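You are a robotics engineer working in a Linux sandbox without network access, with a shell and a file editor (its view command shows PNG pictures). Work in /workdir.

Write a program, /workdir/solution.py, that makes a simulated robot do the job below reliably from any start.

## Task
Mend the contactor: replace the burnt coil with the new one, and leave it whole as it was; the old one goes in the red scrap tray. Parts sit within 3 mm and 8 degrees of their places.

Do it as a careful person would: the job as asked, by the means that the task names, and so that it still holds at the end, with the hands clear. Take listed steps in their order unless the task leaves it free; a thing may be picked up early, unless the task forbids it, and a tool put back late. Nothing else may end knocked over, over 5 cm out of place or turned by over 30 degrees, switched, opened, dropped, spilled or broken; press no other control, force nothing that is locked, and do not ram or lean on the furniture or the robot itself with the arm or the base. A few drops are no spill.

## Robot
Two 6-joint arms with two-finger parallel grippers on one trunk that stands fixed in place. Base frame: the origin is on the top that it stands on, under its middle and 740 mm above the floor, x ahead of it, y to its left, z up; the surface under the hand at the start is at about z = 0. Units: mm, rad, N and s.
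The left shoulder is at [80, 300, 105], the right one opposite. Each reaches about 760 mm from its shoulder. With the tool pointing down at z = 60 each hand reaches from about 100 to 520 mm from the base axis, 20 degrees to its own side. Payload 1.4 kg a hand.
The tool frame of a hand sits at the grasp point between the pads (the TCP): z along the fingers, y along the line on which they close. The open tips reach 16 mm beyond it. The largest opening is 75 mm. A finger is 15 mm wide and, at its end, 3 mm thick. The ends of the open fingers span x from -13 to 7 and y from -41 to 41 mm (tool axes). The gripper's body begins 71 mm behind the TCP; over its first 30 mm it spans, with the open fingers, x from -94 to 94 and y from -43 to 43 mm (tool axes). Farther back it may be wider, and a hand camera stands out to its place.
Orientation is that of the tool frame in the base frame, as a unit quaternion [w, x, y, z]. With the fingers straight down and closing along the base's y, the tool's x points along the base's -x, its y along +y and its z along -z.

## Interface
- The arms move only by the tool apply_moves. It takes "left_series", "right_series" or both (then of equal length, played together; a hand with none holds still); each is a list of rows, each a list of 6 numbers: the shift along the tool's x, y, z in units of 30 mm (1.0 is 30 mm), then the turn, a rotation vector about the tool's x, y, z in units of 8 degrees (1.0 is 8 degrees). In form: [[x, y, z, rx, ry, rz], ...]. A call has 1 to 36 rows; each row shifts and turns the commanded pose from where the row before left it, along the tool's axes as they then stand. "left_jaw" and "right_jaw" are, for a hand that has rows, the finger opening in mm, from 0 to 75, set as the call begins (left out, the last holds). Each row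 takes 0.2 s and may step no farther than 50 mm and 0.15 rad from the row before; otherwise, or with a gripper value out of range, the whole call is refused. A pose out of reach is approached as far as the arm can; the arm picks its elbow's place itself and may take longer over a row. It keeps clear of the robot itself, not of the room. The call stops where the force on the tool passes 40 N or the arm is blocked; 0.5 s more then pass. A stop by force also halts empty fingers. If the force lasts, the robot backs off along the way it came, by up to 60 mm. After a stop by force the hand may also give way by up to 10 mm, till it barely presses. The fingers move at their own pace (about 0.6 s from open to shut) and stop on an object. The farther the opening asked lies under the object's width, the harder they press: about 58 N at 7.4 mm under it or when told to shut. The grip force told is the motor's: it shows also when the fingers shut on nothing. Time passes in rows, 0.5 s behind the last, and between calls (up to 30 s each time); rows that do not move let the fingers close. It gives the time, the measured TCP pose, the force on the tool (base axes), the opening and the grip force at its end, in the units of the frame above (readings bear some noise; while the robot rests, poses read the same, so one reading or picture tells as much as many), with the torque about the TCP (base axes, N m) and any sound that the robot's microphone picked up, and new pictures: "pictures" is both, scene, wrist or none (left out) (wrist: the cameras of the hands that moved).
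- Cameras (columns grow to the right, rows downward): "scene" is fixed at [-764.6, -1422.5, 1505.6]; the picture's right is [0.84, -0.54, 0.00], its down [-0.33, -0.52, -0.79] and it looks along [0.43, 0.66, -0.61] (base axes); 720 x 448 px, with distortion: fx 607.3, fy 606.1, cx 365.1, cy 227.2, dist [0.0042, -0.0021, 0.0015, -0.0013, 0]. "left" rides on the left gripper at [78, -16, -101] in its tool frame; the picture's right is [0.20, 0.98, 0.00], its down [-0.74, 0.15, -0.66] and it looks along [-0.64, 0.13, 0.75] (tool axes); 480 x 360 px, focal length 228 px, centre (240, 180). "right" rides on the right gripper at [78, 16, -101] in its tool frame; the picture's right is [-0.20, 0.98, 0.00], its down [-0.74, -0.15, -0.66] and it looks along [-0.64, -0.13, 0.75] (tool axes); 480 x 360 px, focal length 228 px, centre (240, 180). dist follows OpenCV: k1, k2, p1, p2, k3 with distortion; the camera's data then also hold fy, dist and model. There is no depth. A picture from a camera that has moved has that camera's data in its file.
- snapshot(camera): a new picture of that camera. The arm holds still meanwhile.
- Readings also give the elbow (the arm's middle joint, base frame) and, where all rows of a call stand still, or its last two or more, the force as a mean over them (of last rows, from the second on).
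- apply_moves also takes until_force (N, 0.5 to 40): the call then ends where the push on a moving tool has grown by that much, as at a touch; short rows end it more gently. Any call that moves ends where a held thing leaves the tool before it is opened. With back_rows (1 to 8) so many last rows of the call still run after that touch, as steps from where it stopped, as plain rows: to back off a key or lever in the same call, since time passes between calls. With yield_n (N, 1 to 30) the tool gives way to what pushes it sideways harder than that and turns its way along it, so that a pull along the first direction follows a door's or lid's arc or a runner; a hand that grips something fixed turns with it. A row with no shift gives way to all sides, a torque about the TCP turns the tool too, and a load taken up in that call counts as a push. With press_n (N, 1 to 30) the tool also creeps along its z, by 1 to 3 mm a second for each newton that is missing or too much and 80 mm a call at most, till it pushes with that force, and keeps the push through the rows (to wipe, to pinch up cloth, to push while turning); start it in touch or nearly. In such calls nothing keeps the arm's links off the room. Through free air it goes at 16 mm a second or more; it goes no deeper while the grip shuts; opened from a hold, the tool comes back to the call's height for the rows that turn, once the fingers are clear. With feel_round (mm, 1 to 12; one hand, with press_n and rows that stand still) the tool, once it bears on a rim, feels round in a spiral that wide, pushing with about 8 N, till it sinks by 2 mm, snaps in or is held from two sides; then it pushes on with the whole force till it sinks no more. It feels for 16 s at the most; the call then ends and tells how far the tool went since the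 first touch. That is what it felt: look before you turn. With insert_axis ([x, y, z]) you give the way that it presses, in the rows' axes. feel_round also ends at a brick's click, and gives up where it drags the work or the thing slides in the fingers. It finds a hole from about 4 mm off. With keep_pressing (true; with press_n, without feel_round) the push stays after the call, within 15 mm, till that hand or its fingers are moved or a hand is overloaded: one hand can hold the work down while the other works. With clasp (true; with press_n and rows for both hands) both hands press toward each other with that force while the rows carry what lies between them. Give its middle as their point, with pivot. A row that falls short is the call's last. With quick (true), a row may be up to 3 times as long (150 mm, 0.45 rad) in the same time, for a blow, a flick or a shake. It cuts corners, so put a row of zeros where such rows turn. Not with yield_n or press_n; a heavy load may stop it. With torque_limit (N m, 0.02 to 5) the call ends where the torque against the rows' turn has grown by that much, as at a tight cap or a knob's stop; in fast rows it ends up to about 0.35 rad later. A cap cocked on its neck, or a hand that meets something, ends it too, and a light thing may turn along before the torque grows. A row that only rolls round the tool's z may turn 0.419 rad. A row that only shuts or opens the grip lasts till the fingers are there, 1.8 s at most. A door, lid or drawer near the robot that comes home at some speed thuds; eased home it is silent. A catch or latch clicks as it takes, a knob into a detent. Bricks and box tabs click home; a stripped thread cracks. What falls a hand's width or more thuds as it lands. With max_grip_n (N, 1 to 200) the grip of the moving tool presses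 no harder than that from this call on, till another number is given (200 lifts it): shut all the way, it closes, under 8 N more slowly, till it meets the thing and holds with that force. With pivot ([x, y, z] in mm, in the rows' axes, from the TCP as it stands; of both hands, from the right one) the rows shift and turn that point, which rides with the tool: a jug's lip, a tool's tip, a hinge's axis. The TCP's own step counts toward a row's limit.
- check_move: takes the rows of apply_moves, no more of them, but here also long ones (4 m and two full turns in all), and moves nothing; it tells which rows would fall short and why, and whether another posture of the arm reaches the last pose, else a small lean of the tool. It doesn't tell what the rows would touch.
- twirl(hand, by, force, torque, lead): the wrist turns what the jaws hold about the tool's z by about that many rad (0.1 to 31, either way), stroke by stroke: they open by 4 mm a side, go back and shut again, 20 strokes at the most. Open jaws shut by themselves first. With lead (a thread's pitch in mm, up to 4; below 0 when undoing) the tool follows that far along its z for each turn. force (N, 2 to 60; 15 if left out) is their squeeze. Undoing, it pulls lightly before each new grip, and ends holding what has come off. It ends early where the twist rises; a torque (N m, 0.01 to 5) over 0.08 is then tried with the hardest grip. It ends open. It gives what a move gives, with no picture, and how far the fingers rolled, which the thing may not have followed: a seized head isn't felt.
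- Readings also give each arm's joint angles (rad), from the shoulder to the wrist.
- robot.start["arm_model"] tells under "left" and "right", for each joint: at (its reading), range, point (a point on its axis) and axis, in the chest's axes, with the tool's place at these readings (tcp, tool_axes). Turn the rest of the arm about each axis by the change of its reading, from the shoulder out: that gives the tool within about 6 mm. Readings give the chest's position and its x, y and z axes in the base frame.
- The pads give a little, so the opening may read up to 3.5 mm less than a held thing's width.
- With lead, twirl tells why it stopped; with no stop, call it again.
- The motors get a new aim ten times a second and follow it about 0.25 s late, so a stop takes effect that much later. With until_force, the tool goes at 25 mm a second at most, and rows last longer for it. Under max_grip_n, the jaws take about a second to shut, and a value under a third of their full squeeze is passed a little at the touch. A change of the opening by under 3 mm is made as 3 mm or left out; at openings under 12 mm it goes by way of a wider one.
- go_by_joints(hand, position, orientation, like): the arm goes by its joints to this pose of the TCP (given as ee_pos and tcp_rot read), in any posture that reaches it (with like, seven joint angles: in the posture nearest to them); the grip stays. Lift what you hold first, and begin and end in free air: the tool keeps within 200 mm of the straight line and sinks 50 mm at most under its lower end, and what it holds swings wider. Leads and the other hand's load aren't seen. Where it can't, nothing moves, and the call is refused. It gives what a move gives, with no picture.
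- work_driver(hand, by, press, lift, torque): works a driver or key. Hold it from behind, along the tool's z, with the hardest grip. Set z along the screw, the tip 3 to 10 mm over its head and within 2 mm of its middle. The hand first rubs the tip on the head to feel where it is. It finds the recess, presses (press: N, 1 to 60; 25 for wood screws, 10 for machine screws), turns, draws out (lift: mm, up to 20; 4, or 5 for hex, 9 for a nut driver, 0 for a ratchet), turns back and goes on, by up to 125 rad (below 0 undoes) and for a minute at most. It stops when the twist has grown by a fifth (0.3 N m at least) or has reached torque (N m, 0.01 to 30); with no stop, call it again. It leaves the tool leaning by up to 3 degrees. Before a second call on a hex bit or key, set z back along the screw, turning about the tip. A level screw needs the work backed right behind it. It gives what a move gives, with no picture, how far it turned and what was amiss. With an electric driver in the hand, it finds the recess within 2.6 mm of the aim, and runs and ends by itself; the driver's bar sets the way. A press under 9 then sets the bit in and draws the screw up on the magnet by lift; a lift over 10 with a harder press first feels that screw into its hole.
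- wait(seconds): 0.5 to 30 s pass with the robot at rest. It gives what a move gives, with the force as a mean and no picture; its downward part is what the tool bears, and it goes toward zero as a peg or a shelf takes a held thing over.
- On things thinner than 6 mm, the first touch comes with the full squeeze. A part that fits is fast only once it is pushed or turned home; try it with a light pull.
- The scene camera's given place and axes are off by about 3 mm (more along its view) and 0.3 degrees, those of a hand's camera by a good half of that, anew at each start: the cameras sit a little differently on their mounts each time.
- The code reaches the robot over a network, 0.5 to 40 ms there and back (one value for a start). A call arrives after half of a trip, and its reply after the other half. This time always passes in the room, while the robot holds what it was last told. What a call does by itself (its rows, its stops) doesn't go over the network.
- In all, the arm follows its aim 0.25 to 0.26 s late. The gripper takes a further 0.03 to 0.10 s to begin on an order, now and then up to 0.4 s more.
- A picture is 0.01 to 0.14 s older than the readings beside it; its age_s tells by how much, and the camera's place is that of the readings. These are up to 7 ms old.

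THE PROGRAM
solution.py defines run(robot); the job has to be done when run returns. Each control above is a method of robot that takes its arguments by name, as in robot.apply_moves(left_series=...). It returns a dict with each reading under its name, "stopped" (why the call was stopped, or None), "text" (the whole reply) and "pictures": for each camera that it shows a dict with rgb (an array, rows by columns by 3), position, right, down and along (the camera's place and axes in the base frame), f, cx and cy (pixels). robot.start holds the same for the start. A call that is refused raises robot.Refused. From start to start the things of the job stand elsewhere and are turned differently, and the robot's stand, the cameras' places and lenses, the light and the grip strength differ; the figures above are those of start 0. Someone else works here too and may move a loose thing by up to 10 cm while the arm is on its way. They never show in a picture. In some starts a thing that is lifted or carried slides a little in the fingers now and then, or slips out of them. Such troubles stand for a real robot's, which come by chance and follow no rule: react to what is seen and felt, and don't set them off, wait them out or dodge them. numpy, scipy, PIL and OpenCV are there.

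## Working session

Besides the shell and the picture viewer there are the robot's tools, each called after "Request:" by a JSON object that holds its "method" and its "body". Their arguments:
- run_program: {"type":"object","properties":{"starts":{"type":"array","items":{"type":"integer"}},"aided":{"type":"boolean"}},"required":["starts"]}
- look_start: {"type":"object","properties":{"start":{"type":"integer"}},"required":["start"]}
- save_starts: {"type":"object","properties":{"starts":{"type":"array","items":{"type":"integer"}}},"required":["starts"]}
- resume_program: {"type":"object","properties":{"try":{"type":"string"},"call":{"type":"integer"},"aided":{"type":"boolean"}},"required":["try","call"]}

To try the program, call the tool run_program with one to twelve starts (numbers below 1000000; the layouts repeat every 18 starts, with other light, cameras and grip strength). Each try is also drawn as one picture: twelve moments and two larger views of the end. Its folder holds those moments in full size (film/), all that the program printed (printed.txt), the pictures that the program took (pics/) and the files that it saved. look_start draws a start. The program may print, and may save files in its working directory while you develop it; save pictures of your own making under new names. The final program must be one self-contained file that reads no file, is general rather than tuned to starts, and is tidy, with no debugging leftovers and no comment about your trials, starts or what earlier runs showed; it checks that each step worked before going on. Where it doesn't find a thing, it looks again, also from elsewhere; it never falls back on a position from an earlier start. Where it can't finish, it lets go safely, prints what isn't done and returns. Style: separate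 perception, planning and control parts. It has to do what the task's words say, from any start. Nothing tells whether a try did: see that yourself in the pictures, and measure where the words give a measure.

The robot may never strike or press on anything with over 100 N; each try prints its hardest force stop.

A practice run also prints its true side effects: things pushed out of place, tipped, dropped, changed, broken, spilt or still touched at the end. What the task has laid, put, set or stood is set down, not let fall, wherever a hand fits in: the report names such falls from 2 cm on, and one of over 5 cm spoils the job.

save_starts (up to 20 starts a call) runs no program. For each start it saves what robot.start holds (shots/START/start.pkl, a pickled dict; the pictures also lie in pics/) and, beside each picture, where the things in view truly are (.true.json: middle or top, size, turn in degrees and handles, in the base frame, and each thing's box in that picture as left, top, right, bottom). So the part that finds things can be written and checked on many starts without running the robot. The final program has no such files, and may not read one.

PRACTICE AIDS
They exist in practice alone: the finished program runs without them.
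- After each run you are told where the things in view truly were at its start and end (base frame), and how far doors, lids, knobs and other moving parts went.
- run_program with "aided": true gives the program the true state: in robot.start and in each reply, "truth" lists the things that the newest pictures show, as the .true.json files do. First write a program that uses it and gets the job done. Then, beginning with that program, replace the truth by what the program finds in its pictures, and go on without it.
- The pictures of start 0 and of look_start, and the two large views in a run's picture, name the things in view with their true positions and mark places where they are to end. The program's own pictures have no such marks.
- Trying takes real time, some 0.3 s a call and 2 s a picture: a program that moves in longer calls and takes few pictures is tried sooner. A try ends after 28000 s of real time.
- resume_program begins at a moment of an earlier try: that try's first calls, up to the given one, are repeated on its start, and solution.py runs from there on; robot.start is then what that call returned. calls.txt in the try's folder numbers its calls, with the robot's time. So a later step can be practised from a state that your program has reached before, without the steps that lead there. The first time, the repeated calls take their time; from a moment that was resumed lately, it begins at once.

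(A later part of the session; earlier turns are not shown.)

```bash
cd /workdir; for d in runs/03[235]_* runs/02[45]_*; do echo "$(basename $d) $(grep -m1 'locate scrap tray' $d/log.txt | cut -c1-170)"; done; echo; for d in runs/03[235]_*; do echo "$(basename $d) $(grep -m1 'locate new coil' $d/log.txt | cut -c1-170)"; done
```

```text
032_start101 [  5 t  10.3]    locate scrap tray standing r419 merit 3.7 score 1.35 q 0.55 n 77 [ 221.78 -474.78   -1.5 ] yaw 1.1 tilt 0.2 up [0. 0. 1.] ERR [ 8.3 -7.1 -1.5] yaw 1.7 3.
032_start88 [  5 t  12.9]    locate scrap tray standing r419 merit 5.9 score 1.53 q 0.94 n 102 [ 210.   -371.73    0.11] yaw -0.4 tilt 0.1 up [-0. -0.  1.] ERR [-4.1 -2.6  0.1] yaw -
032_start89 [  5 t  15.6]    locate scrap tray standing r419 merit 6.4 score 2.48 q 0.76 n 168 [ 417.51 -246.48   -5.09] yaw 44.5 tilt 0.4 up [-0.    0.01  1.  ] ERR [ 2.3 -1.9 -5.1]
032_start90 [  5 t  11.5]    locate scrap tray standing r419 merit 6.7 score 4.07 q 0.79 n 229 [ 329.7  -223.05   -2.46] yaw 0.5 tilt 0.5 up [-0.   -0.01  1.  ] ERR [ 2.5 -3.5 -2.5] 
032_start91 [  5 t  11.9]    locate scrap tray standing r419 merit 6.3 score 2.12 q 0.79 n 220 [ 322.81 -220.15   -4.85] yaw -0.1 tilt 0.3 up [0. 0. 1.] ERR [-1.5  2.5 -4.8] yaw -0.1
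032_start92 [  5 t  10.7]    locate scrap tray standing r419 merit 5.3 score 1.59 q 0.72 n 175 [ 362.8  -167.04  -21.98] yaw 2.6 tilt 4.0 up [-0.06 -0.03  1.  ] ERR [ -8.4   1.7 -22.
032_start93 [  5 t  11.1]    locate scrap tray standing r419 merit 5.7 score 3.13 q 0.70 n 99 [ 332.91 -208.66  -13.8 ] yaw -0.3 tilt 0.6 up [-0.01 -0.01  1.  ] ERR [ 10.3  14.9 -13.
032_start94 [  5 t  10.9]    locate scrap tray standing r419 merit 6.7 score 2.70 q 0.89 n 107 [ 269.22 -368.19    2.65] yaw 0.3 tilt 0.9 up [-0.   -0.01  1.  ] ERR [-2.6  0.4  2.6] 
032_start95 [  5 t  12.1]    locate scrap tray standing r419 merit 5.7 score 1.49 q 0.88 n 114 [ 341.28 -436.42   -0.29] yaw 90.8 tilt 0.8 up [ 0.01 -0.    1.  ] ERR [ 12.9 -15.5  -0
032_start96 [  5 t  10.4]    locate scrap tray standing r419 merit 6.7 score 2.32 q 0.82 n 225 [ 322.7  -216.98   -4.79] yaw 0.7 tilt 0.2 up [-0.  0.  1.] ERR [-2.2  2.1 -4.8] yaw 0.
032_start97 [  5 t  12.8]    locate scrap tray standing r419 merit 6.8 score 3.07 q 0.91 n 120 [ 222.23 -322.62   -5.95] yaw 0.3 tilt 0.7 up [-0.    0.01  1.  ] ERR [ 1.   0.7 -6. ] 
032_start98 [  5 t  16.4]    locate scrap tray standing r419 merit 6.3 score 3.61 q 0.71 n 240 [ 460.94 -283.04   -6.05] yaw 45.3 tilt 0.7 up [-0.01  0.01  1.  ] ERR [ 5.  -1.2 -6. ]
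033_start109 [  5 t  10.5]    locate scrap tray standing r419 merit 6.7 score 2.45 q 0.81 n 225 [ 321.36 -222.46   -3.59] yaw -0.3 tilt 0.4 up [ 0. -0.  1.] ERR [-1.5  1.6 -3.6] yaw -
033_start110 [  5 t   9.3]    locate scrap tray standing r419 merit 5.9 score 2.15 q 0.74 n 174 [ 362.01 -170.5   -22.45] yaw 2.5 tilt 4.0 up [-0.06 -0.04  1.  ] ERR [ -4.6   0.8 -22.
033_start111 [  5 t  10.0]    locate scrap tray standing r419 merit 6.6 score 3.69 q 0.78 n 211 [ 321.58 -215.13   -6.99] yaw 0.5 tilt 0.6 up [-0.01  0.01  1.  ] ERR [ 1.2  4.9 -7. ] 
033_start112 [  5 t  10.1]    locate scrap tray standing r419 merit 6.9 score 2.97 q 0.95 n 106 [ 286.39 -387.64    0.54] yaw 90.1 tilt 0.2 up [-0.  0.  1.] ERR [ 11.3 -16.4   0.5] ya
033_start113 [  5 t  10.6]    locate scrap tray standing r419 merit 4.9 score 0.85 q 0.86 n 115 [ 323.14 -419.4    -2.08] yaw 0.8 tilt 0.9 up [0.   0.02 1.  ] ERR [-2.5 -0.4 -2.1] yaw
033_start114 [  5 t   9.7]    locate scrap tray standing r419 merit 6.4 score 3.18 q 0.74 n 224 [ 322.51 -222.06   -2.8 ] yaw 0.7 tilt 0.6 up [-0.01 -0.01  1.  ] ERR [ 0.7 -4.  -2.8] 
033_start115 [  5 t   9.9]    locate scrap tray standing r419 merit 6.8 score 2.88 q 0.89 n 124 [ 219.15 -319.76   -2.18] yaw 0.2 tilt 0.3 up [-0.    0.01  1.  ] ERR [-1.6  2.5 -2.2] 
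033_start116 [  5 t  11.6]    locate scrap tray standing r419 merit 5.5 score 2.10 q 0.65 n 212 [ 461.15 -279.79   -5.39] yaw 46.1 tilt 1.3 up [0.   0.02 1.  ] ERR [ 5.7 -1.8 -5.4] ya
033_start119 [  5 t  10.3]    locate scrap tray standing r419 merit 3.6 score 1.09 q 0.59 n 70 [ 208.27 -465.36   -1.79] yaw 0.1 tilt 0.3 up [0. 0. 1.] ERR [-1.4  3.6 -1.8] yaw 0.6 1.
033_start122 [  5 t  12.9]    locate scrap tray standing r419 merit 5.9 score 2.95 q 0.70 n 119 [ 494.   -246.81   -3.63] yaw 45.3 tilt 0.5 up [-0.    0.01  1.  ] ERR [ 4.1  0.  -3.6]
033_start123 [  5 t  10.0]    locate scrap tray standing r419 merit 3.7 score 1.01 q 0.64 n 67 [ 229.12 -471.27   -1.36] yaw 0.5 tilt 0.1 up [-0.  0.  1.] ERR [ 1.2 -0.8 -1.4] yaw 0.0
033_start125 [  5 t  13.2]    locate scrap tray standing r419 merit 5.2 score 1.92 q 0.73 n 91 [ 406.31 -248.35   -2.65] yaw 45.1 tilt 0.1 up [-0. -0.  1.] ERR [-6.8  4.6 -2.7] yaw 0.
035_start128 [  5 t   9.9]    locate scrap tray standing r419 merit 4.3 score 1.84 q 0.68 n 44 [ 368.52 -177.33   -0.26] yaw -0.3 tilt 0.1 up [-0.  0.  1.] ERR [-2.3 -4.9 -0.3] yaw -0
035_start132 [  5 t   8.8]    locate scrap tray standing r419 merit 6.8 score 3.53 q 0.82 n 216 [ 326.17 -214.94   -5.  ] yaw 2.7 tilt 0.1 up [0. 0. 1.] ERR [-0.7  3.9 -5. ] yaw 3.1 2
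035_start133 [  5 t  10.2]    locate scrap tray standing r419 merit 6.6 score 2.65 q 0.85 n 126 [ 222.4  -315.93   -2.49] yaw 0.5 tilt 0.6 up [0.   0.01 1.  ] ERR [-1.4  2.8 -2.5] yaw
035_start134 [  5 t  11.0]    locate scrap tray standing r419 merit 6.2 score 2.47 q 0.70 n 222 [ 461.46 -278.9    -6.18] yaw 45.7 tilt 1.0 up [-0.    0.02  1.  ] ERR [ 5.9 -1.4 -6.2]
035_start138 [  5 t  10.8]    locate scrap tray standing r419 merit 6.3 score 1.97 q 0.96 n 93 [ 220.03 -374.29   -0.03] yaw 0.0 tilt 0.0 up [-0. -0.  1.] ERR [-3.4 -3.3 -0. ] yaw -0.
035_start139 [  5 t  10.0]    locate scrap tray standing r419 merit 6.1 score 1.81 q 0.82 n 218 [ 328.22 -219.41   -3.62] yaw 0.9 tilt 0.4 up [-0.01 -0.01  1.  ] ERR [ 5.5  1.8 -3.6] 
035_start140 [  5 t  13.7]    locate scrap tray standing r419 merit 6.2 score 3.60 q 0.78 n 116 [ 488.77 -244.9   -11.29] yaw 45.2 tilt 0.3 up [-0.  0.  1.] ERR [  0.3   1.9 -11.3] ya
035_start141 [  5 t   9.7]    locate scrap tray standing r419 merit 4.1 score 1.40 q 0.72 n 53 [ 239.15 -525.89   -5.15] yaw 88.6 tilt 0.3 up [0. 0. 1.] ERR [  8.4 -54.5  -5.1] yaw -2
035_start142 [  5 t  10.1]    locate scrap tray standing r419 merit 6.5 score 2.17 q 0.94 n 100 [ 211.16 -373.29    0.4 ] yaw -0.7 tilt 0.2 up [-0. -0.  1.] ERR [-4.9 -3.2  0.4] yaw -
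035_start143 [  5 t  10.8]    locate scrap tray standing r419 merit 6.2 score 3.34 q 0.73 n 166 [ 417.61 -241.11   -6.15] yaw 45.1 tilt 0.5 up [-0.    0.01  1.  ] ERR [ 3.3 -0.4 -6.1]
035_start144 [  5 t  10.0]    locate scrap tray standing r419 merit 6.0 score 1.86 q 0.77 n 229 [ 324.83 -220.74   -3.5 ] yaw 0.1 tilt 0.9 up [-0.01 -0.01  1.  ] ERR [ 1.2 -0.2 -3.5] 
035_start145 [  5 t   9.8]    locate scrap tray standing r419 merit 6.4 score 3.05 q 0.74 n 220 [ 327.15 -218.58   -5.18] yaw -1.4 tilt 0.6 up [0.01 0.   1.  ] ERR [ 0.2 -0.1 -5.2] ya
024_start1 [  5 t   8.8]    locate scrap tray standing r419 merit 6.0 score 3.41 q 0.65 n 242 [ 326.17 -216.59   -4.4 ] yaw -0.3 tilt 0.2 up [0. 0. 1.] ERR [-0.9  2.  -4.4] yaw -0.7
024_start11 [  5 t   8.5]    locate scrap tray standing r419 merit 3.6 score 1.43 q 0.91 n 20 [ 204.18 -473.     -0.45] yaw 178.3 tilt 0.1 up [ 0. -0.  1.] ERR [-5.9 -2.2 -0.5] yaw -
024_start12 [  5 t   8.9]    locate scrap tray standing r419 merit 6.7 score 2.43 q 0.94 n 93 [ 218.37 -371.6     0.24] yaw 0.5 tilt 0.0 up [ 0. -0.  1.] ERR [-4.2 -2.2  0.2] yaw 0.0
024_start13 [  5 t   8.8]    locate scrap tray standing r419 merit 4.8 score 1.43 q 0.62 n 252 [ 324.16 -219.26   -0.26] yaw 0.6 tilt 1.8 up [ 0.03 -0.01  1.  ] ERR [-2.2  1.6 -0.3] 
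024_start14 [  5 t  11.8]    locate scrap tray standing r419 merit 5.5 score 2.65 q 0.72 n 65 [ 494.57 -251.95   -0.27] yaw -134.8 tilt 0.2 up [-0.  0.  1.] ERR [-0.4 -4.4 -0.3] yaw 
024_start16 [  5 t   8.8]    locate scrap tray standing r419 merit 6.7 score 2.38 q 0.95 n 100 [ 213.1  -373.93    0.34] yaw -0.1 tilt 0.1 up [ 0. -0.  1.] ERR [-5.  -3.   0.3] yaw -
024_start2 [  5 t   8.6]    locate scrap tray standing r419 merit 5.2 score 2.18 q 0.57 n 195 [ 380.67 -160.59   -4.61] yaw -179.1 tilt 0.1 up [-0. -0.  1.] ERR [ 5.   5.1 -4.6] yaw
024_start3 [  5 t   8.9]    locate scrap tray standing r419 merit 5.9 score 3.08 q 0.65 n 242 [ 319.45 -216.82   -6.67] yaw -180.0 tilt 1.5 up [-0.02 -0.01  1.  ] ERR [-0.3  2.3 -6.
024_start4 [  5 t   8.8]    locate scrap tray standing r419 merit 6.6 score 2.23 q 0.93 n 106 [ 271.08 -368.71    0.32] yaw 0.5 tilt 0.2 up [-0. -0.  1.] ERR [-2.4 -0.5  0.3] yaw -0
024_start7 [  5 t   8.9]    locate scrap tray standing r419 merit 5.6 score 1.30 q 0.89 n 127 [ 221.98 -321.97   -1.94] yaw -179.4 tilt 0.5 up [-0.   -0.01  1.  ] ERR [-0.7  0.6 -1.
024_start8 [  5 t  10.7]    locate scrap tray standing r419 merit 5.6 score 2.58 q 0.58 n 210 [ 463.99 -279.15   -4.59] yaw -134.4 tilt 0.5 up [-0.   -0.01  1.  ] ERR [ 4.5 -0.8 -4.
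024_start9 [  5 t   8.7]    locate scrap tray standing r419 merit 5.4 score 1.97 q 0.65 n 256 [ 327.75 -215.6    -5.33] yaw -179.6 tilt 0.1 up [-0.  0.  1.] ERR [ 1.9  3.5 -5.3] yaw
025_start0 [  5 t  10.5]    locate scrap tray standing r419 merit 6.7 score 3.45 q 0.79 n 226 [ 330.86 -218.32   -4.56] yaw -0.2 tilt 0.3 up [-0.01 -0.    1.  ] ERR [ 2.3  0.4 -4.6]
025_start10 [  5 t   9.8]    locate scrap tray standing r419 merit 6.7 score 3.17 q 0.80 n 225 [ 331.68 -212.93   -4.33] yaw -0.3 tilt 0.5 up [ 0.01 -0.    1.  ] ERR [ 1.8  2.7 -4.3]
025_start15 [  5 t  10.3]    locate scrap tray standing r419 merit 3.4 score 0.90 q 0.88 n 27 [ 222.18 -464.75   -2.11] yaw 180.0 tilt 0.3 up [ 0. -0.  1.] ERR [-2.4  3.5 -2.1] yaw -
025_start17 [  5 t  13.6]    locate scrap tray standing r419 merit 6.1 score 2.91 q 0.71 n 166 [ 417.04 -244.67   -4.63] yaw 44.9 tilt 0.4 up [-0.01  0.    1.  ] ERR [ 2.4 -0.7 -4.6]
025_start2 [  5 t   9.8]    locate scrap tray standing r419 merit 6.1 score 2.53 q 0.71 n 174 [ 381.62 -160.56   -4.71] yaw 1.1 tilt 0.4 up [-0.01  0.    1.  ] ERR [ 6.3  5.5 -4.7] 
025_start20 [  5 t  10.3]    locate scrap tray standing r419 merit 4.1 score 1.57 q 0.50 n 182 [ 357.64 -176.36  -10.25] yaw 2.5 tilt 1.8 up [-0.03 -0.01  1.  ] ERR [-12.5  -5.6 -10.
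025_start25 [  5 t  10.5]    locate scrap tray standing r419 merit 6.1 score 3.09 q 0.74 n 127 [ 228.34 -323.06   -0.34] yaw -179.8 tilt 0.2 up [-0. -0.  1.] ERR [ 6.7 -1.9 -0.3] yaw
025_start29 [  5 t  10.2]    locate scrap tray standing r419 merit 3.4 score 1.40 q 0.53 n 48 [ 220.85 -471.38   -1.98] yaw 0.4 tilt 0.2 up [-0.  0.  1.] ERR [ 8.4 -1.7 -2. ] yaw 1.1
025_start32 [  5 t  12.8]    locate scrap tray standing r419 merit 6.1 score 3.15 q 0.74 n 119 [ 496.45 -245.74   -5.5 ] yaw 45.7 tilt 0.7 up [0.   0.01 1.  ] ERR [ 5.2 -2.3 -5.5] ya
025_start5 [  5 t  10.8]    locate scrap tray standing r419 merit 6.3 score 2.19 q 0.86 n 119 [ 323.09 -419.1    -0.87] yaw 0.5 tilt 0.4 up [0.   0.01 1.  ] ERR [-4.   0.9 -0.9] yaw
025_start53 [  5 t  12.1]    locate scrap tray standing r419 merit 6.0 score 2.97 q 0.70 n 165 [ 417.09 -244.74   -5.74] yaw 44.4 tilt 0.5 up [-0.    0.01  1.  ] ERR [ 4.5  0.9 -5.7]
025_start6 [  5 t  10.4]    locate scrap tray standing r419 merit 6.9 score 4.00 q 0.83 n 220 [ 326.95 -219.84   -5.66] yaw 0.4 tilt 0.1 up [0. 0. 1.] ERR [-1.   0.7 -5.7] yaw 0.4 3

032_start101 [  5 t  10.3]    locate new coil standing r419 merit -9.0 score -9.00 q 0.00 n 0 [0. 0. 0.] yaw 0.0 tilt 0.0 up [0. 0. 1.] ERR [-299.8  -37.3    0.1] yaw -27.5 2.1s
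032_start88 [  5 t  12.9]    locate new coil standing r419 merit 5.6 score 4.05 q 0.64 n 125 [159.44  57.63   0.48] yaw -31.5 tilt 0.1 up [-0. -0.  1.] ERR [2.3 1.5 0.5] yaw -1.2 3.4
032_start89 [  5 t  15.6]    locate new coil standing r419 merit 5.5 score 4.29 q 0.65 n 105 [110.73  71.27   1.3 ] yaw -91.8 tilt 0.2 up [-0. -0.  1.] ERR [0.3 0.  1.4] yaw -0.0 3.2
032_start90 [  5 t  11.5]    locate new coil standing r419 merit 2.1 score 0.49 q 0.68 n 20 [ 81.29 149.65  -1.51] yaw 124.9 tilt 0.2 up [-0. -0.  1.] ERR [-2.2  6.6 -1.4] yaw -1.7 2
032_start91 [  5 t  11.9]    locate new coil standing r419 merit 3.7 score 1.59 q 0.45 n 101 [301.91 236.39   0.64] yaw 82.2 tilt 0.1 up [ 0. -0.  1.] ERR [-1.3  1.1  0.7] yaw 0.2 2.
032_start92 [  5 t  10.7]    locate new coil standing r419 merit 5.4 score 2.29 q 0.61 n 162 [166.11 163.7   -0.7 ] yaw 154.7 tilt 0.1 up [-0.  0.  1.] ERR [ 0.6 -0.1 -0.6] yaw -0.7 
032_start93 [  5 t  11.1]    locate new coil standing r419 merit 4.4 score 2.02 q 0.51 n 99 [232.9  176.24  -0.19] yaw -133.2 tilt 0.1 up [-0.  0.  1.] ERR [-1.3 -0.4 -0.1] yaw -0.1 
032_start94 [  5 t  10.9]    locate new coil standing r419 merit 3.1 score 0.87 q 0.66 n 38 [269.76  73.42   1.16] yaw -117.8 tilt 0.1 up [-0.  0.  1.] ERR [-1.2  0.7  1.2] yaw -0.2 
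032_start95 [  5 t  12.1]    locate new coil standing r419 merit 5.5 score 4.52 q 0.67 n 85 [236.27 -17.49   0.77] yaw -101.7 tilt 0.1 up [-0.  0.  1.] ERR [-0.1  0.5  0.8] yaw -0.1 
032_start96 [  5 t  10.4]    locate new coil standing r419 merit 4.9 score 3.28 q 0.59 n 62 [227.3  232.22  -0.69] yaw -44.4 tilt 0.0 up [-0.  0.  1.] ERR [-9.3 13.9 -0.6] yaw 0.8 3.
032_start97 [  5 t  12.8]    locate new coil standing r419 merit -9.0 score -9.00 q 0.00 n 0 [0. 0. 0.] yaw 0.0 tilt 0.0 up [0. 0. 1.]  1.7s
032_start98 [  5 t  16.4]    locate new coil standing r419 merit 5.0 score 4.56 q 0.53 n 122 [117.56 -55.08   0.41] yaw -167.4 tilt 0.1 up [0. 0. 1.] ERR [0.3 1.2 0.5] yaw -0.2 3.8s
033_start109 [  5 t  10.5]    locate new coil standing r419 merit 4.7 score 2.55 q 0.46 n 116 [299.33 236.1   -1.54] yaw 171.5 tilt 0.2 up [-0.  0.  1.] ERR [-3.7  2.1 -1.5] yaw -0.4 
033_start110 [  5 t   9.3]    locate new coil standing r419 merit 5.7 score 2.44 q 0.64 n 159 [165.13 163.04  -0.53] yaw -25.8 tilt 0.1 up [ 0. -0.  1.] ERR [ 0.5 -0.5 -0.5] yaw -0.5 
033_start111 [  5 t  10.0]    locate new coil standing r419 merit 4.8 score 4.31 q 0.55 n 71 [228.22 193.21   0.54] yaw -132.9 tilt 0.1 up [-0. -0.  1.] ERR [-4.1 13.2  0.6] yaw 0.2 1
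033_start112 [  5 t  10.1]    locate new coil standing r419 merit 3.3 score 1.12 q 0.65 n 38 [272.19  71.81   0.91] yaw -118.7 tilt 0.2 up [-0.  0.  1.] ERR [-1.7  2.1  1. ] yaw -1.1 
033_start113 [  5 t  10.6]    locate new coil standing r419 merit 4.9 score 4.57 q 0.55 n 84 [233.69 -14.15   1.02] yaw 77.9 tilt 0.2 up [0. 0. 1.] ERR [0.2 1.8 1.1] yaw -0.5 1.9s
033_start114 [  5 t   9.7]    locate new coil standing r419 merit 5.1 score 2.95 q 0.63 n 62 [226.94 225.12   0.22] yaw 135.2 tilt 0.1 up [ 0. -0.  1.] ERR [-4.4  6.1  0.3] yaw 0.1 2.
033_start115 [  5 t   9.9]    locate new coil standing r419 merit 3.7 score 1.87 q 0.47 n 58 [17.32 81.78 -0.18] yaw -113.5 tilt 0.0 up [0. 0. 1.] ERR [-0.9 -2.6 -0.1] yaw -0.9 1.9s
033_start116 [  5 t  11.6]    locate new coil standing r419 merit 5.6 score 4.36 q 0.67 n 95 [114.73 -53.22   0.93] yaw -166.3 tilt 0.0 up [0. 0. 1.] ERR [-0.2  2.4  1. ] yaw 0.6 2.3s
033_start119 [  5 t  10.3]    locate new coil standing r419 merit -9.0 score -9.00 q 0.00 n 0 [0. 0. 0.] yaw 0.0 tilt 0.0 up [0. 0. 1.] ERR [-295.9  -35.9    0.1] yaw -27.5 1.0s
033_start122 [  5 t  12.9]    locate new coil standing r419 merit 5.5 score 2.50 q 0.86 n 42 [ 55.56 -76.16   0.14] yaw -136.7 tilt 0.0 up [ 0. -0.  1.] ERR [-4.6  0.2  0.2] yaw 0.5 1
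033_start123 [  5 t  10.0]    locate new coil standing r419 merit 5.8 score 4.76 q 0.66 n 140 [139.74 -39.85  -0.49] yaw -130.9 tilt 0.0 up [-0. -0.  1.] ERR [ 1.3  1.4 -0.4] yaw -0.4
033_start125 [  5 t  13.2]    locate new coil standing r419 merit 4.7 score 3.08 q 0.43 n 167 [107.99  68.09   1.72] yaw 89.1 tilt 0.3 up [0. 0. 1.] ERR [ 1.1 -0.6  1.8] yaw 0.2 1.6s
035_start128 [  5 t   9.9]    locate new coil standing r419 merit 5.5 score 2.01 q 0.69 n 156 [166.06 160.    -0.58] yaw 154.6 tilt 0.1 up [-0.  0.  1.] ERR [ 0.4 -0.4 -0.5] yaw -0.4 
035_start132 [  5 t   8.8]    locate new coil standing r419 merit 4.3 score 1.37 q 0.59 n 146 [240.41 220.46   2.  ] yaw 134.9 tilt 0.3 up [ 0.01 -0.    1.  ] ERR [0.8 1.6 2.1] yaw 0.
035_start133 [  5 t  10.2]    locate new coil standing r419 merit 3.5 score 1.86 q 0.46 n 41 [19.86 88.16 -0.15] yaw -113.3 tilt 0.0 up [-0. -0.  1.] ERR [ 1.8  1.8 -0.1] yaw -1.1 1.3
035_start134 [  5 t  11.0]    locate new coil standing r419 merit 4.9 score 3.80 q 0.52 n 98 [115.68 -54.9    0.33] yaw -166.1 tilt 0.1 up [-0. -0.  1.] ERR [-2.4  0.2  0.4] yaw 0.8 2
035_start138 [  5 t  10.8]    locate new coil standing r419 merit 5.2 score 4.17 q 0.56 n 125 [174.68  58.12  -0.84] yaw 138.5 tilt 0.2 up [-0.  0.  1.] ERR [ 0.2  0.4 -0.8] yaw -0.8 
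035_start139 [  5 t  10.0]    locate new coil standing r419 merit 5.2 score 3.38 q 0.61 n 88 [333.94 206.51   0.11] yaw -58.6 tilt 0.1 up [0. 0. 1.] ERR [-0.2  0.6  0.2] yaw 0.2 2.1s
035_start140 [  5 t  13.7]    locate new coil standing r419 merit 5.0 score 2.82 q 0.70 n 42 [ 55.1  -76.18  -0.58] yaw 43.1 tilt 0.0 up [ 0. -0.  1.] ERR [-3.4 -1.5 -0.5] yaw -0.0 2.
035_start141 [  5 t   9.7]    locate new coil standing r419 merit 5.4 score 2.43 q 0.63 n 114 [138.31 -43.59   0.47] yaw -130.4 tilt 0.2 up [ 0. -0.  1.] ERR [ 2.8 -0.3  0.5] yaw -0.5
035_start142 [  5 t  10.1]    locate new coil standing r419 merit 5.5 score 3.74 q 0.62 n 125 [160.91  56.95   0.03] yaw -31.0 tilt 0.1 up [-0. -0.  1.] ERR [1.  1.6 0.1] yaw -0.6 2.3
035_start143 [  5 t  10.8]    locate new coil standing r419 merit 5.1 score 4.24 q 0.58 n 87 [107.74  68.66  -0.35] yaw -90.2 tilt 0.0 up [ 0. -0.  1.] ERR [-1.4 -1.9 -0.3] yaw 0.8 2.
035_start144 [  5 t  10.0]    locate new coil standing r419 merit 4.1 score 1.85 q 0.58 n 54 [ 84.1  146.77  -1.75] yaw -53.6 tilt 0.1 up [-0.  0.  1.] ERR [-0.7  1.5 -1.7] yaw 0.5 1.
035_start145 [  5 t   9.8]    locate new coil standing r419 merit 3.8 score 1.67 q 0.44 n 117 [300.74 239.08  -0.36] yaw 172.9 tilt 0.1 up [-0.  0.  1.] ERR [-5.2 -0.4 -0.3] yaw 0.9 2
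```

```bash
cd /workdir; cat dev/hooks.py; cat dev/solution_shim.py; cat dev/shim.py | head -60
```

```text
for _n in [n for n,v in vars(c.Job).items() if callable(v) and not n.startswith('_') and n not in('steps_left','offset','advance','work')]:
    hook(c.Job,_n,before=True)
for _n in ('go','feel_down','set_down','grasp','release','rise','snap','unsnap'):
    if hasattr(c.Hand,_n): hook(c.Hand,_n,before=True)
_track=c.track
def track(view,shape,guess,doubt,others=(),*a,**k):
    m=_track(view,shape,guess,doubt,others,*a,**k); S.last=(view,shape,guess,m,others); return m
c.track=track
_upd=c.Calibration.update
def upd(self,J,tw,match):
    noise=c.inv(match.information+c.inv(c.scatter(1,300)))*1.3/match.quality**3+c.scatter(.0008,.12)
    mah=tw@np.linalg.solve(J@self.covariance@J.T+noise,tw)
    r=_upd(self,J,tw,match); S.upd=(tw,f'{r} mah {mah:.0f}/{300*match.quality**3+match.support/20:.0f} q0={match.quality:.2f}'); return r
c.Calibration.update=upd
def a_view(self,view,name,picture=None):
    w=self.world
    if w.contactor_found:
        b=w.contactor(); m=c.fit(view,b.shape,b.pose,c.scatter(.001,.1),w.bodies('contactor'),(1.5,))
        tw,ok=getattr(S,'upd',None) or (np.zeros(6),None); S.upd=None
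        log(f'view {name} anchored={view.anchored} q={m.quality:.2f} n={m.support:.0f} innov {np.degrees(tw[:3])} {tw[3:]} {ok} C={desc(b.pose)}')
        overlay('view_'+name,view,[(b.shape,b.pose,w.bodies('contactor'))])
hook(c.Eyes,'view',a_view)
_locate=c.Search.locate
def locate(self,seeds,hints=(),known=None):
    t0=time.process_time(); s=_locate(self,seeds,hints,known); shape=self.shape
    name=([n for n,v in c.SHAPES.items() if v is shape]+['contactor'])[0]
    r=np.ptp(seeds[:,0,3])/2; kind='fallen' if self.terrain else 'standing'
    log(f'locate {name} {kind} r{r:.0f} merit {s.merit:.1f} score {s.score:.2f} q {s.match.quality:.2f} n {s.match.support:.0f} {desc(s.match.pose)} up {s.match.pose[2,:3]}',err(name,s.match.pose) if name in c.SHAPES else '',f'{time.process_time()-t0:.1f}s')
    if s.merit>0: overlay(f'loc_{name}_{r:.0f}',self.views[-1],[(shape,s.match.pose,self.bodies)])
    return s
c.Search.locate=locate
_held=c.Eyes.measure_held
def measure_held(self,hand,view):
    before=hand.held_pose; g0=hand.gripped_at; r=_held(self,hand,view); shape=c.SHAPES[hand.load]
    _,_,_,m,others=S.last; T=hand.held_pose; slid='SLID' if hand.gripped_at is not g0 else ''; tw=c.twist_between(before,T,c.apply(before,shape.centre))
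    rel=c.inv(self.world.calibration.contactor)@T
    log(f'held {hand.load} {r}{slid} q {m.quality:.2f} n {m.support:.0f} change {np.degrees(tw[:3])} {tw[3:]} rel {rel[:3,3]} {np.degrees(c.rotvec(rel[:3,:3]))}',err(hand.load,T))
    keep=view.blockers; view.blockers=[b for b in keep if b.shape is not shape]
    overlay('held_'+hand.load,view,[(shape,T,others)]); view.blockers=keep
    return r
c.Eyes.measure_held=measure_held
def a_seated(self,r,name,view,*a,**k):
    view,shape,guess,m,others=S.last; rel=c.inv(guess)@m.pose
    log(f'sits {name} {r} q {m.quality:.2f} n {m.support:.0f} rel {rel[:3,3]} {np.degrees(c.rotvec(rel[:3,:3]))}',err(name,m.pose))
    overlay('seated_'+name,view,[(shape,m.pose,others)])
hook(c.Eyes,'sits',a_seated)
def a_refine(self,r,name,view):
    view,shape,guess,m,others=S.last; rel=c.inv(guess)@m.pose
    log(f'refine {name} q {m.quality:.2f} n {m.support:.0f} rel {rel[:3,3]} {np.degrees(c.rotvec(rel[:3,:3]))}',err(name,m.pose))
    overlay('refine_'+name,view,[(shape,m.pose,others)])
hook(c.Eyes,'refine',a_refine)
def a_bare(self,r,view,name,frame):
    shape=c.SHAPES[name]
    points=c.apply(frame,c.lattice(shape.low-15,shape.high+15,7))*(1,1,0)
    pixels=view.project(points[view.sees(points,self.world.bodies())])[0]
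    column,row=pixels.round().astype(int).T
    log(f'bare {r} {(view.odds[c.BENCH,row,column]<-1.8).sum()}/{len(pixels)} of {len(points)}')
hook(c.Eyes,'bare',a_bare)
def _plans(label):
    def wrap(f):
        def g(self,*a):
            t0=time.process_time(); plans=f(self,*a)
            log(f'{label} {[x for x in a if isinstance(x,str)]} {len(plans)} plans {time.process_time()-t0:.1f}s')
            for p in plans[:2]:
                log(f'  plan cost {p.cost:.1f} {p.hand.side} w{p.grip.width:.0f} grip-tilt {np.degrees(np.pi-c.slant(p.grip.pose)):.0f} {p.place} target {desc(p.target)}')
            return plans
        return g
    return wrap
c.Planner.transfers=_plans('transfers')(c.Planner.transfers)
c.Planner.unloadings=_plans('unloadings')(c.Planner.unloadings)
def a_feas(self,r,*a):
    if not r: log('NOT feasible')
hook(c.Job,'feasible',a_feas)
S.moves=[]
_send=c.Hand._send
def send(self,commands,**o):
    r0,c0=self.reading.copy(),self.command.copy()
    try: return _send(self,commands,**o)
    finally:
        S.moves.append(dict(n=S.n,side=self.side,r0=r0,c0=c0,cmds=np.array(commands),c1=self.command.copy(),r1=self.reading.copy(),opt=o,load=self.load,fr=getattr(self,'friction',np.zeros((2,6))).copy()))
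        pickle.dump(S.moves,open('moves.pkl','wb'))
c.Hand._send=send
def a_init(self,r,*a): S.job=self
hook(c.Job,'__init__',a_init)
for _n in ('nudge',): hook(c.Hand,_n,before=True)
_View=c.View.__init__
def vinit(self,picture,camera,blockers,*a):
    _View(self,picture,camera,blockers,*a); self.picture=picture
c.View.__init__=vinit
def keep_view(self,view,name,picture=None):
    os.makedirs('vw',exist_ok=True)
    pic={k:v for k,v in view.picture.items() if k!='rgb'}; pic['png']=cv2.imencode('.png',np.asarray(view.picture['rgb']))[1]
    pickle.dump(dict(pic=pic,camera=view.camera,blockers=[(np.array(b.shape.planes),b.shape.materials,b.pose,b.slack,[n for n,v in c.SHAPES.items() if v is b.shape]) for b in view.blockers],doubt=view.doubt,anchored=view.anchored,world=self.world,
        truth={k:t for k,(n,t) in S.truth.items() if n>=S.pic},gripped={k:h.gripped_at for k,h in self.hands.items()},C=S.C,hands={k:(h.pose,h.opening,h.load,h.load_pose) for k,h in self.hands.items()}),open(f'vw/{S.n:03d}_{name}.pkl','wb'))
hook(c.Eyes,'view',keep_view)

# ---- drops let in on purpose, for practice (dev/drops.json: {"start key": [[part, nth carrying call, share], ...]})
import json
_inner=c.Hand._send
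S.drops=None; S.count={}
def dropping(self,commands,**o):
    if S.drops is None:
        S.drops=[]
        if os.path.exists('/workdir/dev/drops.json'):
            cfg=json.load(open('/workdir/dev/drops.json'))
            rng=np.random.default_rng([cfg['seed'],int(abs(self.robot.start['pictures']['scene']['position'][0])*1000)])
            for _ in range(cfg['count']):
                S.drops.append([str(rng.choice(list(c.PARTS),p=cfg['p'])),int(rng.integers(1,3)),rng.random()])
            log('DROPS',S.drops)
    job=S.job
    if self.load and getattr(S,'carrying',0) and len(commands)>4 and not o:
        S.count[self.load]=S.count.get(self.load,0)+1
        for d in S.drops:
            if d[0]==self.load and d[1]<=S.count[self.load]:
                S.drops.remove(d); k=max(1,int(len(commands)*d[2]))
                _inner(self,commands[:k])
                log('INJECT drop',self.load,desc(self.held_pose))
                name,self.load=self.load,None
                _inner(self,[self.command]*3,**{f'{self.side}_jaw':float(min(75,self.load_width+12))})
                w=self.load_width; self.load=name
                return _inner(self,[self.command]*3,**{f'{self.side}_jaw':float(max(0,w-10))})
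    return _inner(self,commands,**o)
c.Hand._send=dropping
_carry=c.Job.carry
def carry(self,*a):
    S.carrying=1
    try: return _carry(self,*a)
    finally: S.carrying=0
c.Job.carry=carry
import sys; sys.path.insert(0,'/workdir/dev')
from shim import run
"""development wrapper: logs calls, estimates against the truth, and overlays"""
import sys,time,pickle,traceback,os,functools
sys.path.insert(0,'/workdir/dev')
import numpy as np, cv2
import core as c, show
np.set_printoptions(precision=2,suppress=True,linewidth=200)
NAMES={'cover':'contactor cover','armature':'steel armature','scrap tray':'red scrap tray','leaflet':'contactor leaflet'}
class S: C=None; log=None; n=0; t=0; truth={}; pic=0; job=None; depth=0; draw=True
def log(*a):
    print(f'[{S.n:3d} t{S.t:6.1f}]','  '*S.depth,*a,file=S.log,flush=True)
def save_state():
    j=S.job
    if j is None: return
    os.makedirs('st',exist_ok=True)
    pickle.dump((j.world,{k:{a:b for a,b in vars(h).items() if a!='robot'} for k,h in j.hands.items()}),open(f'st/{S.n}.pkl','wb'))
def load_job(robot,run,n):
    S.log=open('log.txt','w'); install(); S.n=n; robot=Robot(robot)
    world,hands=pickle.load(open(f'/workdir/runs/{run}/st/{n}.pkl','rb'))
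    j=c.Job.__new__(c.Job); j.robot,j.world,j.hands=robot,world,{}
    for k,d in hands.items():
        h=c.Hand.__new__(c.Hand); h.gripped_at=d['load_pose']; vars(h).update(d); h.robot=robot; j.hands[k]=h
    j.eyes=c.Eyes(robot,world,j.hands); j.planner=c.Planner(world,j.hands); S.job=j
    j.handled,j.stuck,j.unchecked,j.put_off=None,False,False,set()
    for k,val in vars(c.World()).items():
        if not hasattr(world,k): setattr(world,k,val)
    return j
class Robot:
    def __init__(s,r):
        s.r=r; s.start=r.start; s.Refused=r.Refused; s.note(r.start)
    def note(s,rep):
        if 'time' in rep: S.t=rep['time']
        for t in rep.get('truth') or []:
            if 'centre' in t: S.truth[t['name']]=(S.n,t)
            if 'centre' in t and S.C is None and t['name']=='contactor cover' and abs(t['centre'][2]-70)<1: S.C=c.upright(*t['centre'][:2],0,np.radians(t['yaw']+90))
    def __getattr__(s,name):
        f=getattr(s.r,name)
        def g(**k):
            save_state(); S.n+=1
            try: rep=f(**k)
            except s.r.Refused as e:
                log('REFUSED',name,e); raise
            s.note(rep)
            if name=='apply_moves':
                h='left' if 'left_series' in k else 'right'; rows=np.array(k[h+'_series'])
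                opts={a:b for a,b in k.items() if 'series' not in a}
                log(f'move {h} {len(rows)}r d={rows[:,:3].sum(0)*30} {opts or ""} -> {np.array(rep[h+"_ee_pos"])} F{np.array(rep[h+"_force"])} w{rep[h+"_grip_width"]} g{rep[h+"_finger_force"]}',
                    ('HEARD '+str(rep['heard'])) if rep.get('heard') else '', ('STOP '+str(rep['stopped'])) if rep['stopped'] else '', 'REACH' if 'out of reach' in rep['text'] else '')
            elif name=='check_move':
                if 'short' in rep['text']: log('check',rep['text'][:300])
            elif name=='snapshot':
                cam=k['camera']; S.pic=S.n
                log('snapshot',cam)
            else: log(name,k,rep.get('text','')[:200])
            return rep
        return g
def err(name,T):
    t=S.truth.get(NAMES.get(name,name))
    if not t or t[0]<S.pic: return ''
    t=t[1]; true=np.array(t['centre']); yaw=t['yaw']
    if S.C is not None and S.job is not None and S.job.world.contactor_found:
```

```bash
cd /workdir; grep -n "REACH" runs/0[23]*/log.txt | cut -c1-220; echo; ls runs/035_start141 | head; sed -n 25,34p runs/035_start141/calls.txt | cut -c1-300; grep -n "\[ 2[5-9] t\|\[ 3[0-3] t" runs/035_start141/log.txt | cut -c1-260
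```

```text
runs/021_start7/log.txt:633:[160 t 268.2]        move left 13r d=[-23.08   3.61  35.43] {'until_force': 6} -> [32.1 81.9 46.9] F[-1.1 -0.7  1.4] w55.6 g0.1   REACH
runs/023_start7/log.txt:320:[109 t 233.6]        move left 13r d=[-25.08  -0.19  36.5 ] {'until_force': 6} -> [31.7 80.4 60.8] F[-0.1  0.   0.8] w56.4 g0.1   REACH
runs/023_start7/log.txt:371:[126 t 274.9]        move left 12r d=[-20.5    3.6   35.78] {'until_force': 6} -> [33.6 80.1 53.8] F[-0.4 -0.5  1.3] w56.4 g0.0   REACH
runs/023_start7/log.txt:422:[143 t 317.8]        move left 13r d=[-24.07   6.32  35.83] {'until_force': 6} -> [32.7 80.7 50.5] F[-1.1 -1.   0.1] w56.4 g0.2   REACH
runs/023_start7/log.txt:429:[145 t 319.9]          move left 8r d=[ 38.8   -0.21 -53.85]  -> [32.5 80.7 50.5] F[ 1.1 -0.3  0.2] w56.4 g0.0   REACH
runs/025_start0/log.txt:338:[129 t 281.1]          move left 28r d=[-151.7  -245.71  168.25]  -> [ 83.7 162.2  78.2] F[0.4 0.  1.1] w64.1 g0.1   REACH
runs/035_start141/log.txt:75:[ 30 t  67.5]          move right 31r d=[ -29.91 -370.57  101.19]  -> [ 235.9 -274.1  195.9] F[-1.1  0.2 -4.7] w57.7 g56.4   REACH

calls.txt
film
film.png
log.txt
moves.pkl
ov
pics
printed.txt
solution.py
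st
25 57.9 s apply_moves
26 59.6 s apply_moves
27 61.4 s apply_moves
28 63.1 s apply_moves
29 63.1 s snapshot
30 67.5 s apply_moves
31 68.9 s apply_moves
32 70.2 s apply_moves
33 70.2 s snapshot
34 75.3 s check_move
60:[ 25 t  57.9]            move right 4r d=[-1.78  1.66  0.93]  -> [ 199.5 -202.3  115.1] F[-0.3 -0.2 -2.9] w57.7 g56.2   
61:[ 25 t  57.9]        > go 3 8
62:[ 26 t  59.6]          move right 6r d=[ -1.9   -0.95 -21.13]  -> [ 199.2 -203.5  136. ] F[-1.7 -1.1 -4.1] w57.7 g56.3   
63:[ 26 t  59.6]        > go 3 8
64:[ 27 t  61.4]          move right 6r d=[ -3.41   0.01 -21.34]  -> [ 200.8 -203.4  157.2] F[-0.4  0.  -3.8] w57.7 g55.8   
65:[ 27 t  61.4]        > go 3 8
66:[ 28 t  63.1]          move right 6r d=[ -2.28   1.12 -21.31]  -> [ 199.8 -202.   179.5] F[-0.7 -1.6 -3.1] w57.7 g56.4   
67:[ 29 t  63.1]      snapshot right
68:[ 29 t  63.1]      view right anchored=True q=0.87 n=71 innov [-0.05  0.02  0.55] [-0.25  0.44  1.42] True mah 2/208 q0=0.88 C=[ 204.02 -200.34    0.  ] yaw 0.5 tilt 0.0
69:[ 29 t  63.1]      held cover True q 0.61 n 528 change [-0.33 -0.06 -0.07] [-0.27 -0.41 -0.16] rel [ -1.42  -0.06 123.04] [-0.49 -0.04 -0.02] ERR [ 0.6  0.3 -1.9] yaw -0.0
70:[ 29 t  63.1]      > rise 1.7430129831976444
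71:[ 29 t  63.1]        > go 6 14
72:[ 29 t  63.1]    > put_down bench right
73:[ 29 t  63.1]      > carry right
74:[ 29 t  63.1]        > travel right
75:[ 30 t  67.5]          move right 31r d=[ -29.91 -370.57  101.19]  -> [ 235.9 -274.1  195.9] F[-1.1  0.2 -4.7] w57.7 g56.4   REACH
76:[ 30 t  67.5]          TROUBLE Trouble('the right arm cannot go where it should')
77:[ 30 t  67.5]  > recover
78:[ 30 t  67.5]    > back_off left
79:[ 31 t  68.9]      move left 4r d=[ 0.74 -0.96 -0.44]  -> [206.2 401.1 176.9] F[ 0.5 -0.9 -0.4] w74.9 g0.1   
80:[ 31 t  68.9]      > rise -19.64715065682384
81:[ 31 t  68.9]    > back_off right
82:[ 32 t  70.2]      move right 4r d=[-1.55  0.33 -0.9 ]  -> [ 236.5 -274.7  196.7] F[-0.3  0.4 -2.3] w57.7 g55.9   
83:[ 32 t  70.2]      > rise -94.46938358699705 25
84:[ 32 t  70.2]  > unload right
85:[ 33 t  70.2]    snapshot right
86:[ 33 t  70.2]    view right anchored=True q=0.85 n=68 innov [-0.18  0.43  0.04] [-1.33 -2.63 -2.01] True mah 4/197 q0=0.86 C=[ 201.29 -200.45    0.  ] yaw 0.0 tilt 0.0
87:[ 33 t  70.2]    held cover True q 0.58 n 527 change [-0.08 -0.08  0.01] [-0.53  0.35  0.1 ] rel [ 35.8  -72.   141.72] [ -0.13   0.17 -13.34] ERR [-0.1  1.1 -1.2] yaw -0.3
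88:[ 33 t  70.2]    unloadings [] 2 plans 3.2s
89:[ 33 t  70.2]      plan cost 6.8 right w58 grip-tilt 10 bench target [ 231.29 -380.45    0.02] yaw -60.0 tilt 0.0
90:[ 33 t  70.2]      plan cost 8.0 right w58 grip-tilt 10 bench target [ 381.29 -440.45    0.02] yaw -30.0 tilt 0.0
91:[ 33 t  70.2]    > feasible right
92:[ 33 t  70.2]      > park
93:[ 33 t  70.2]        > travel left
```

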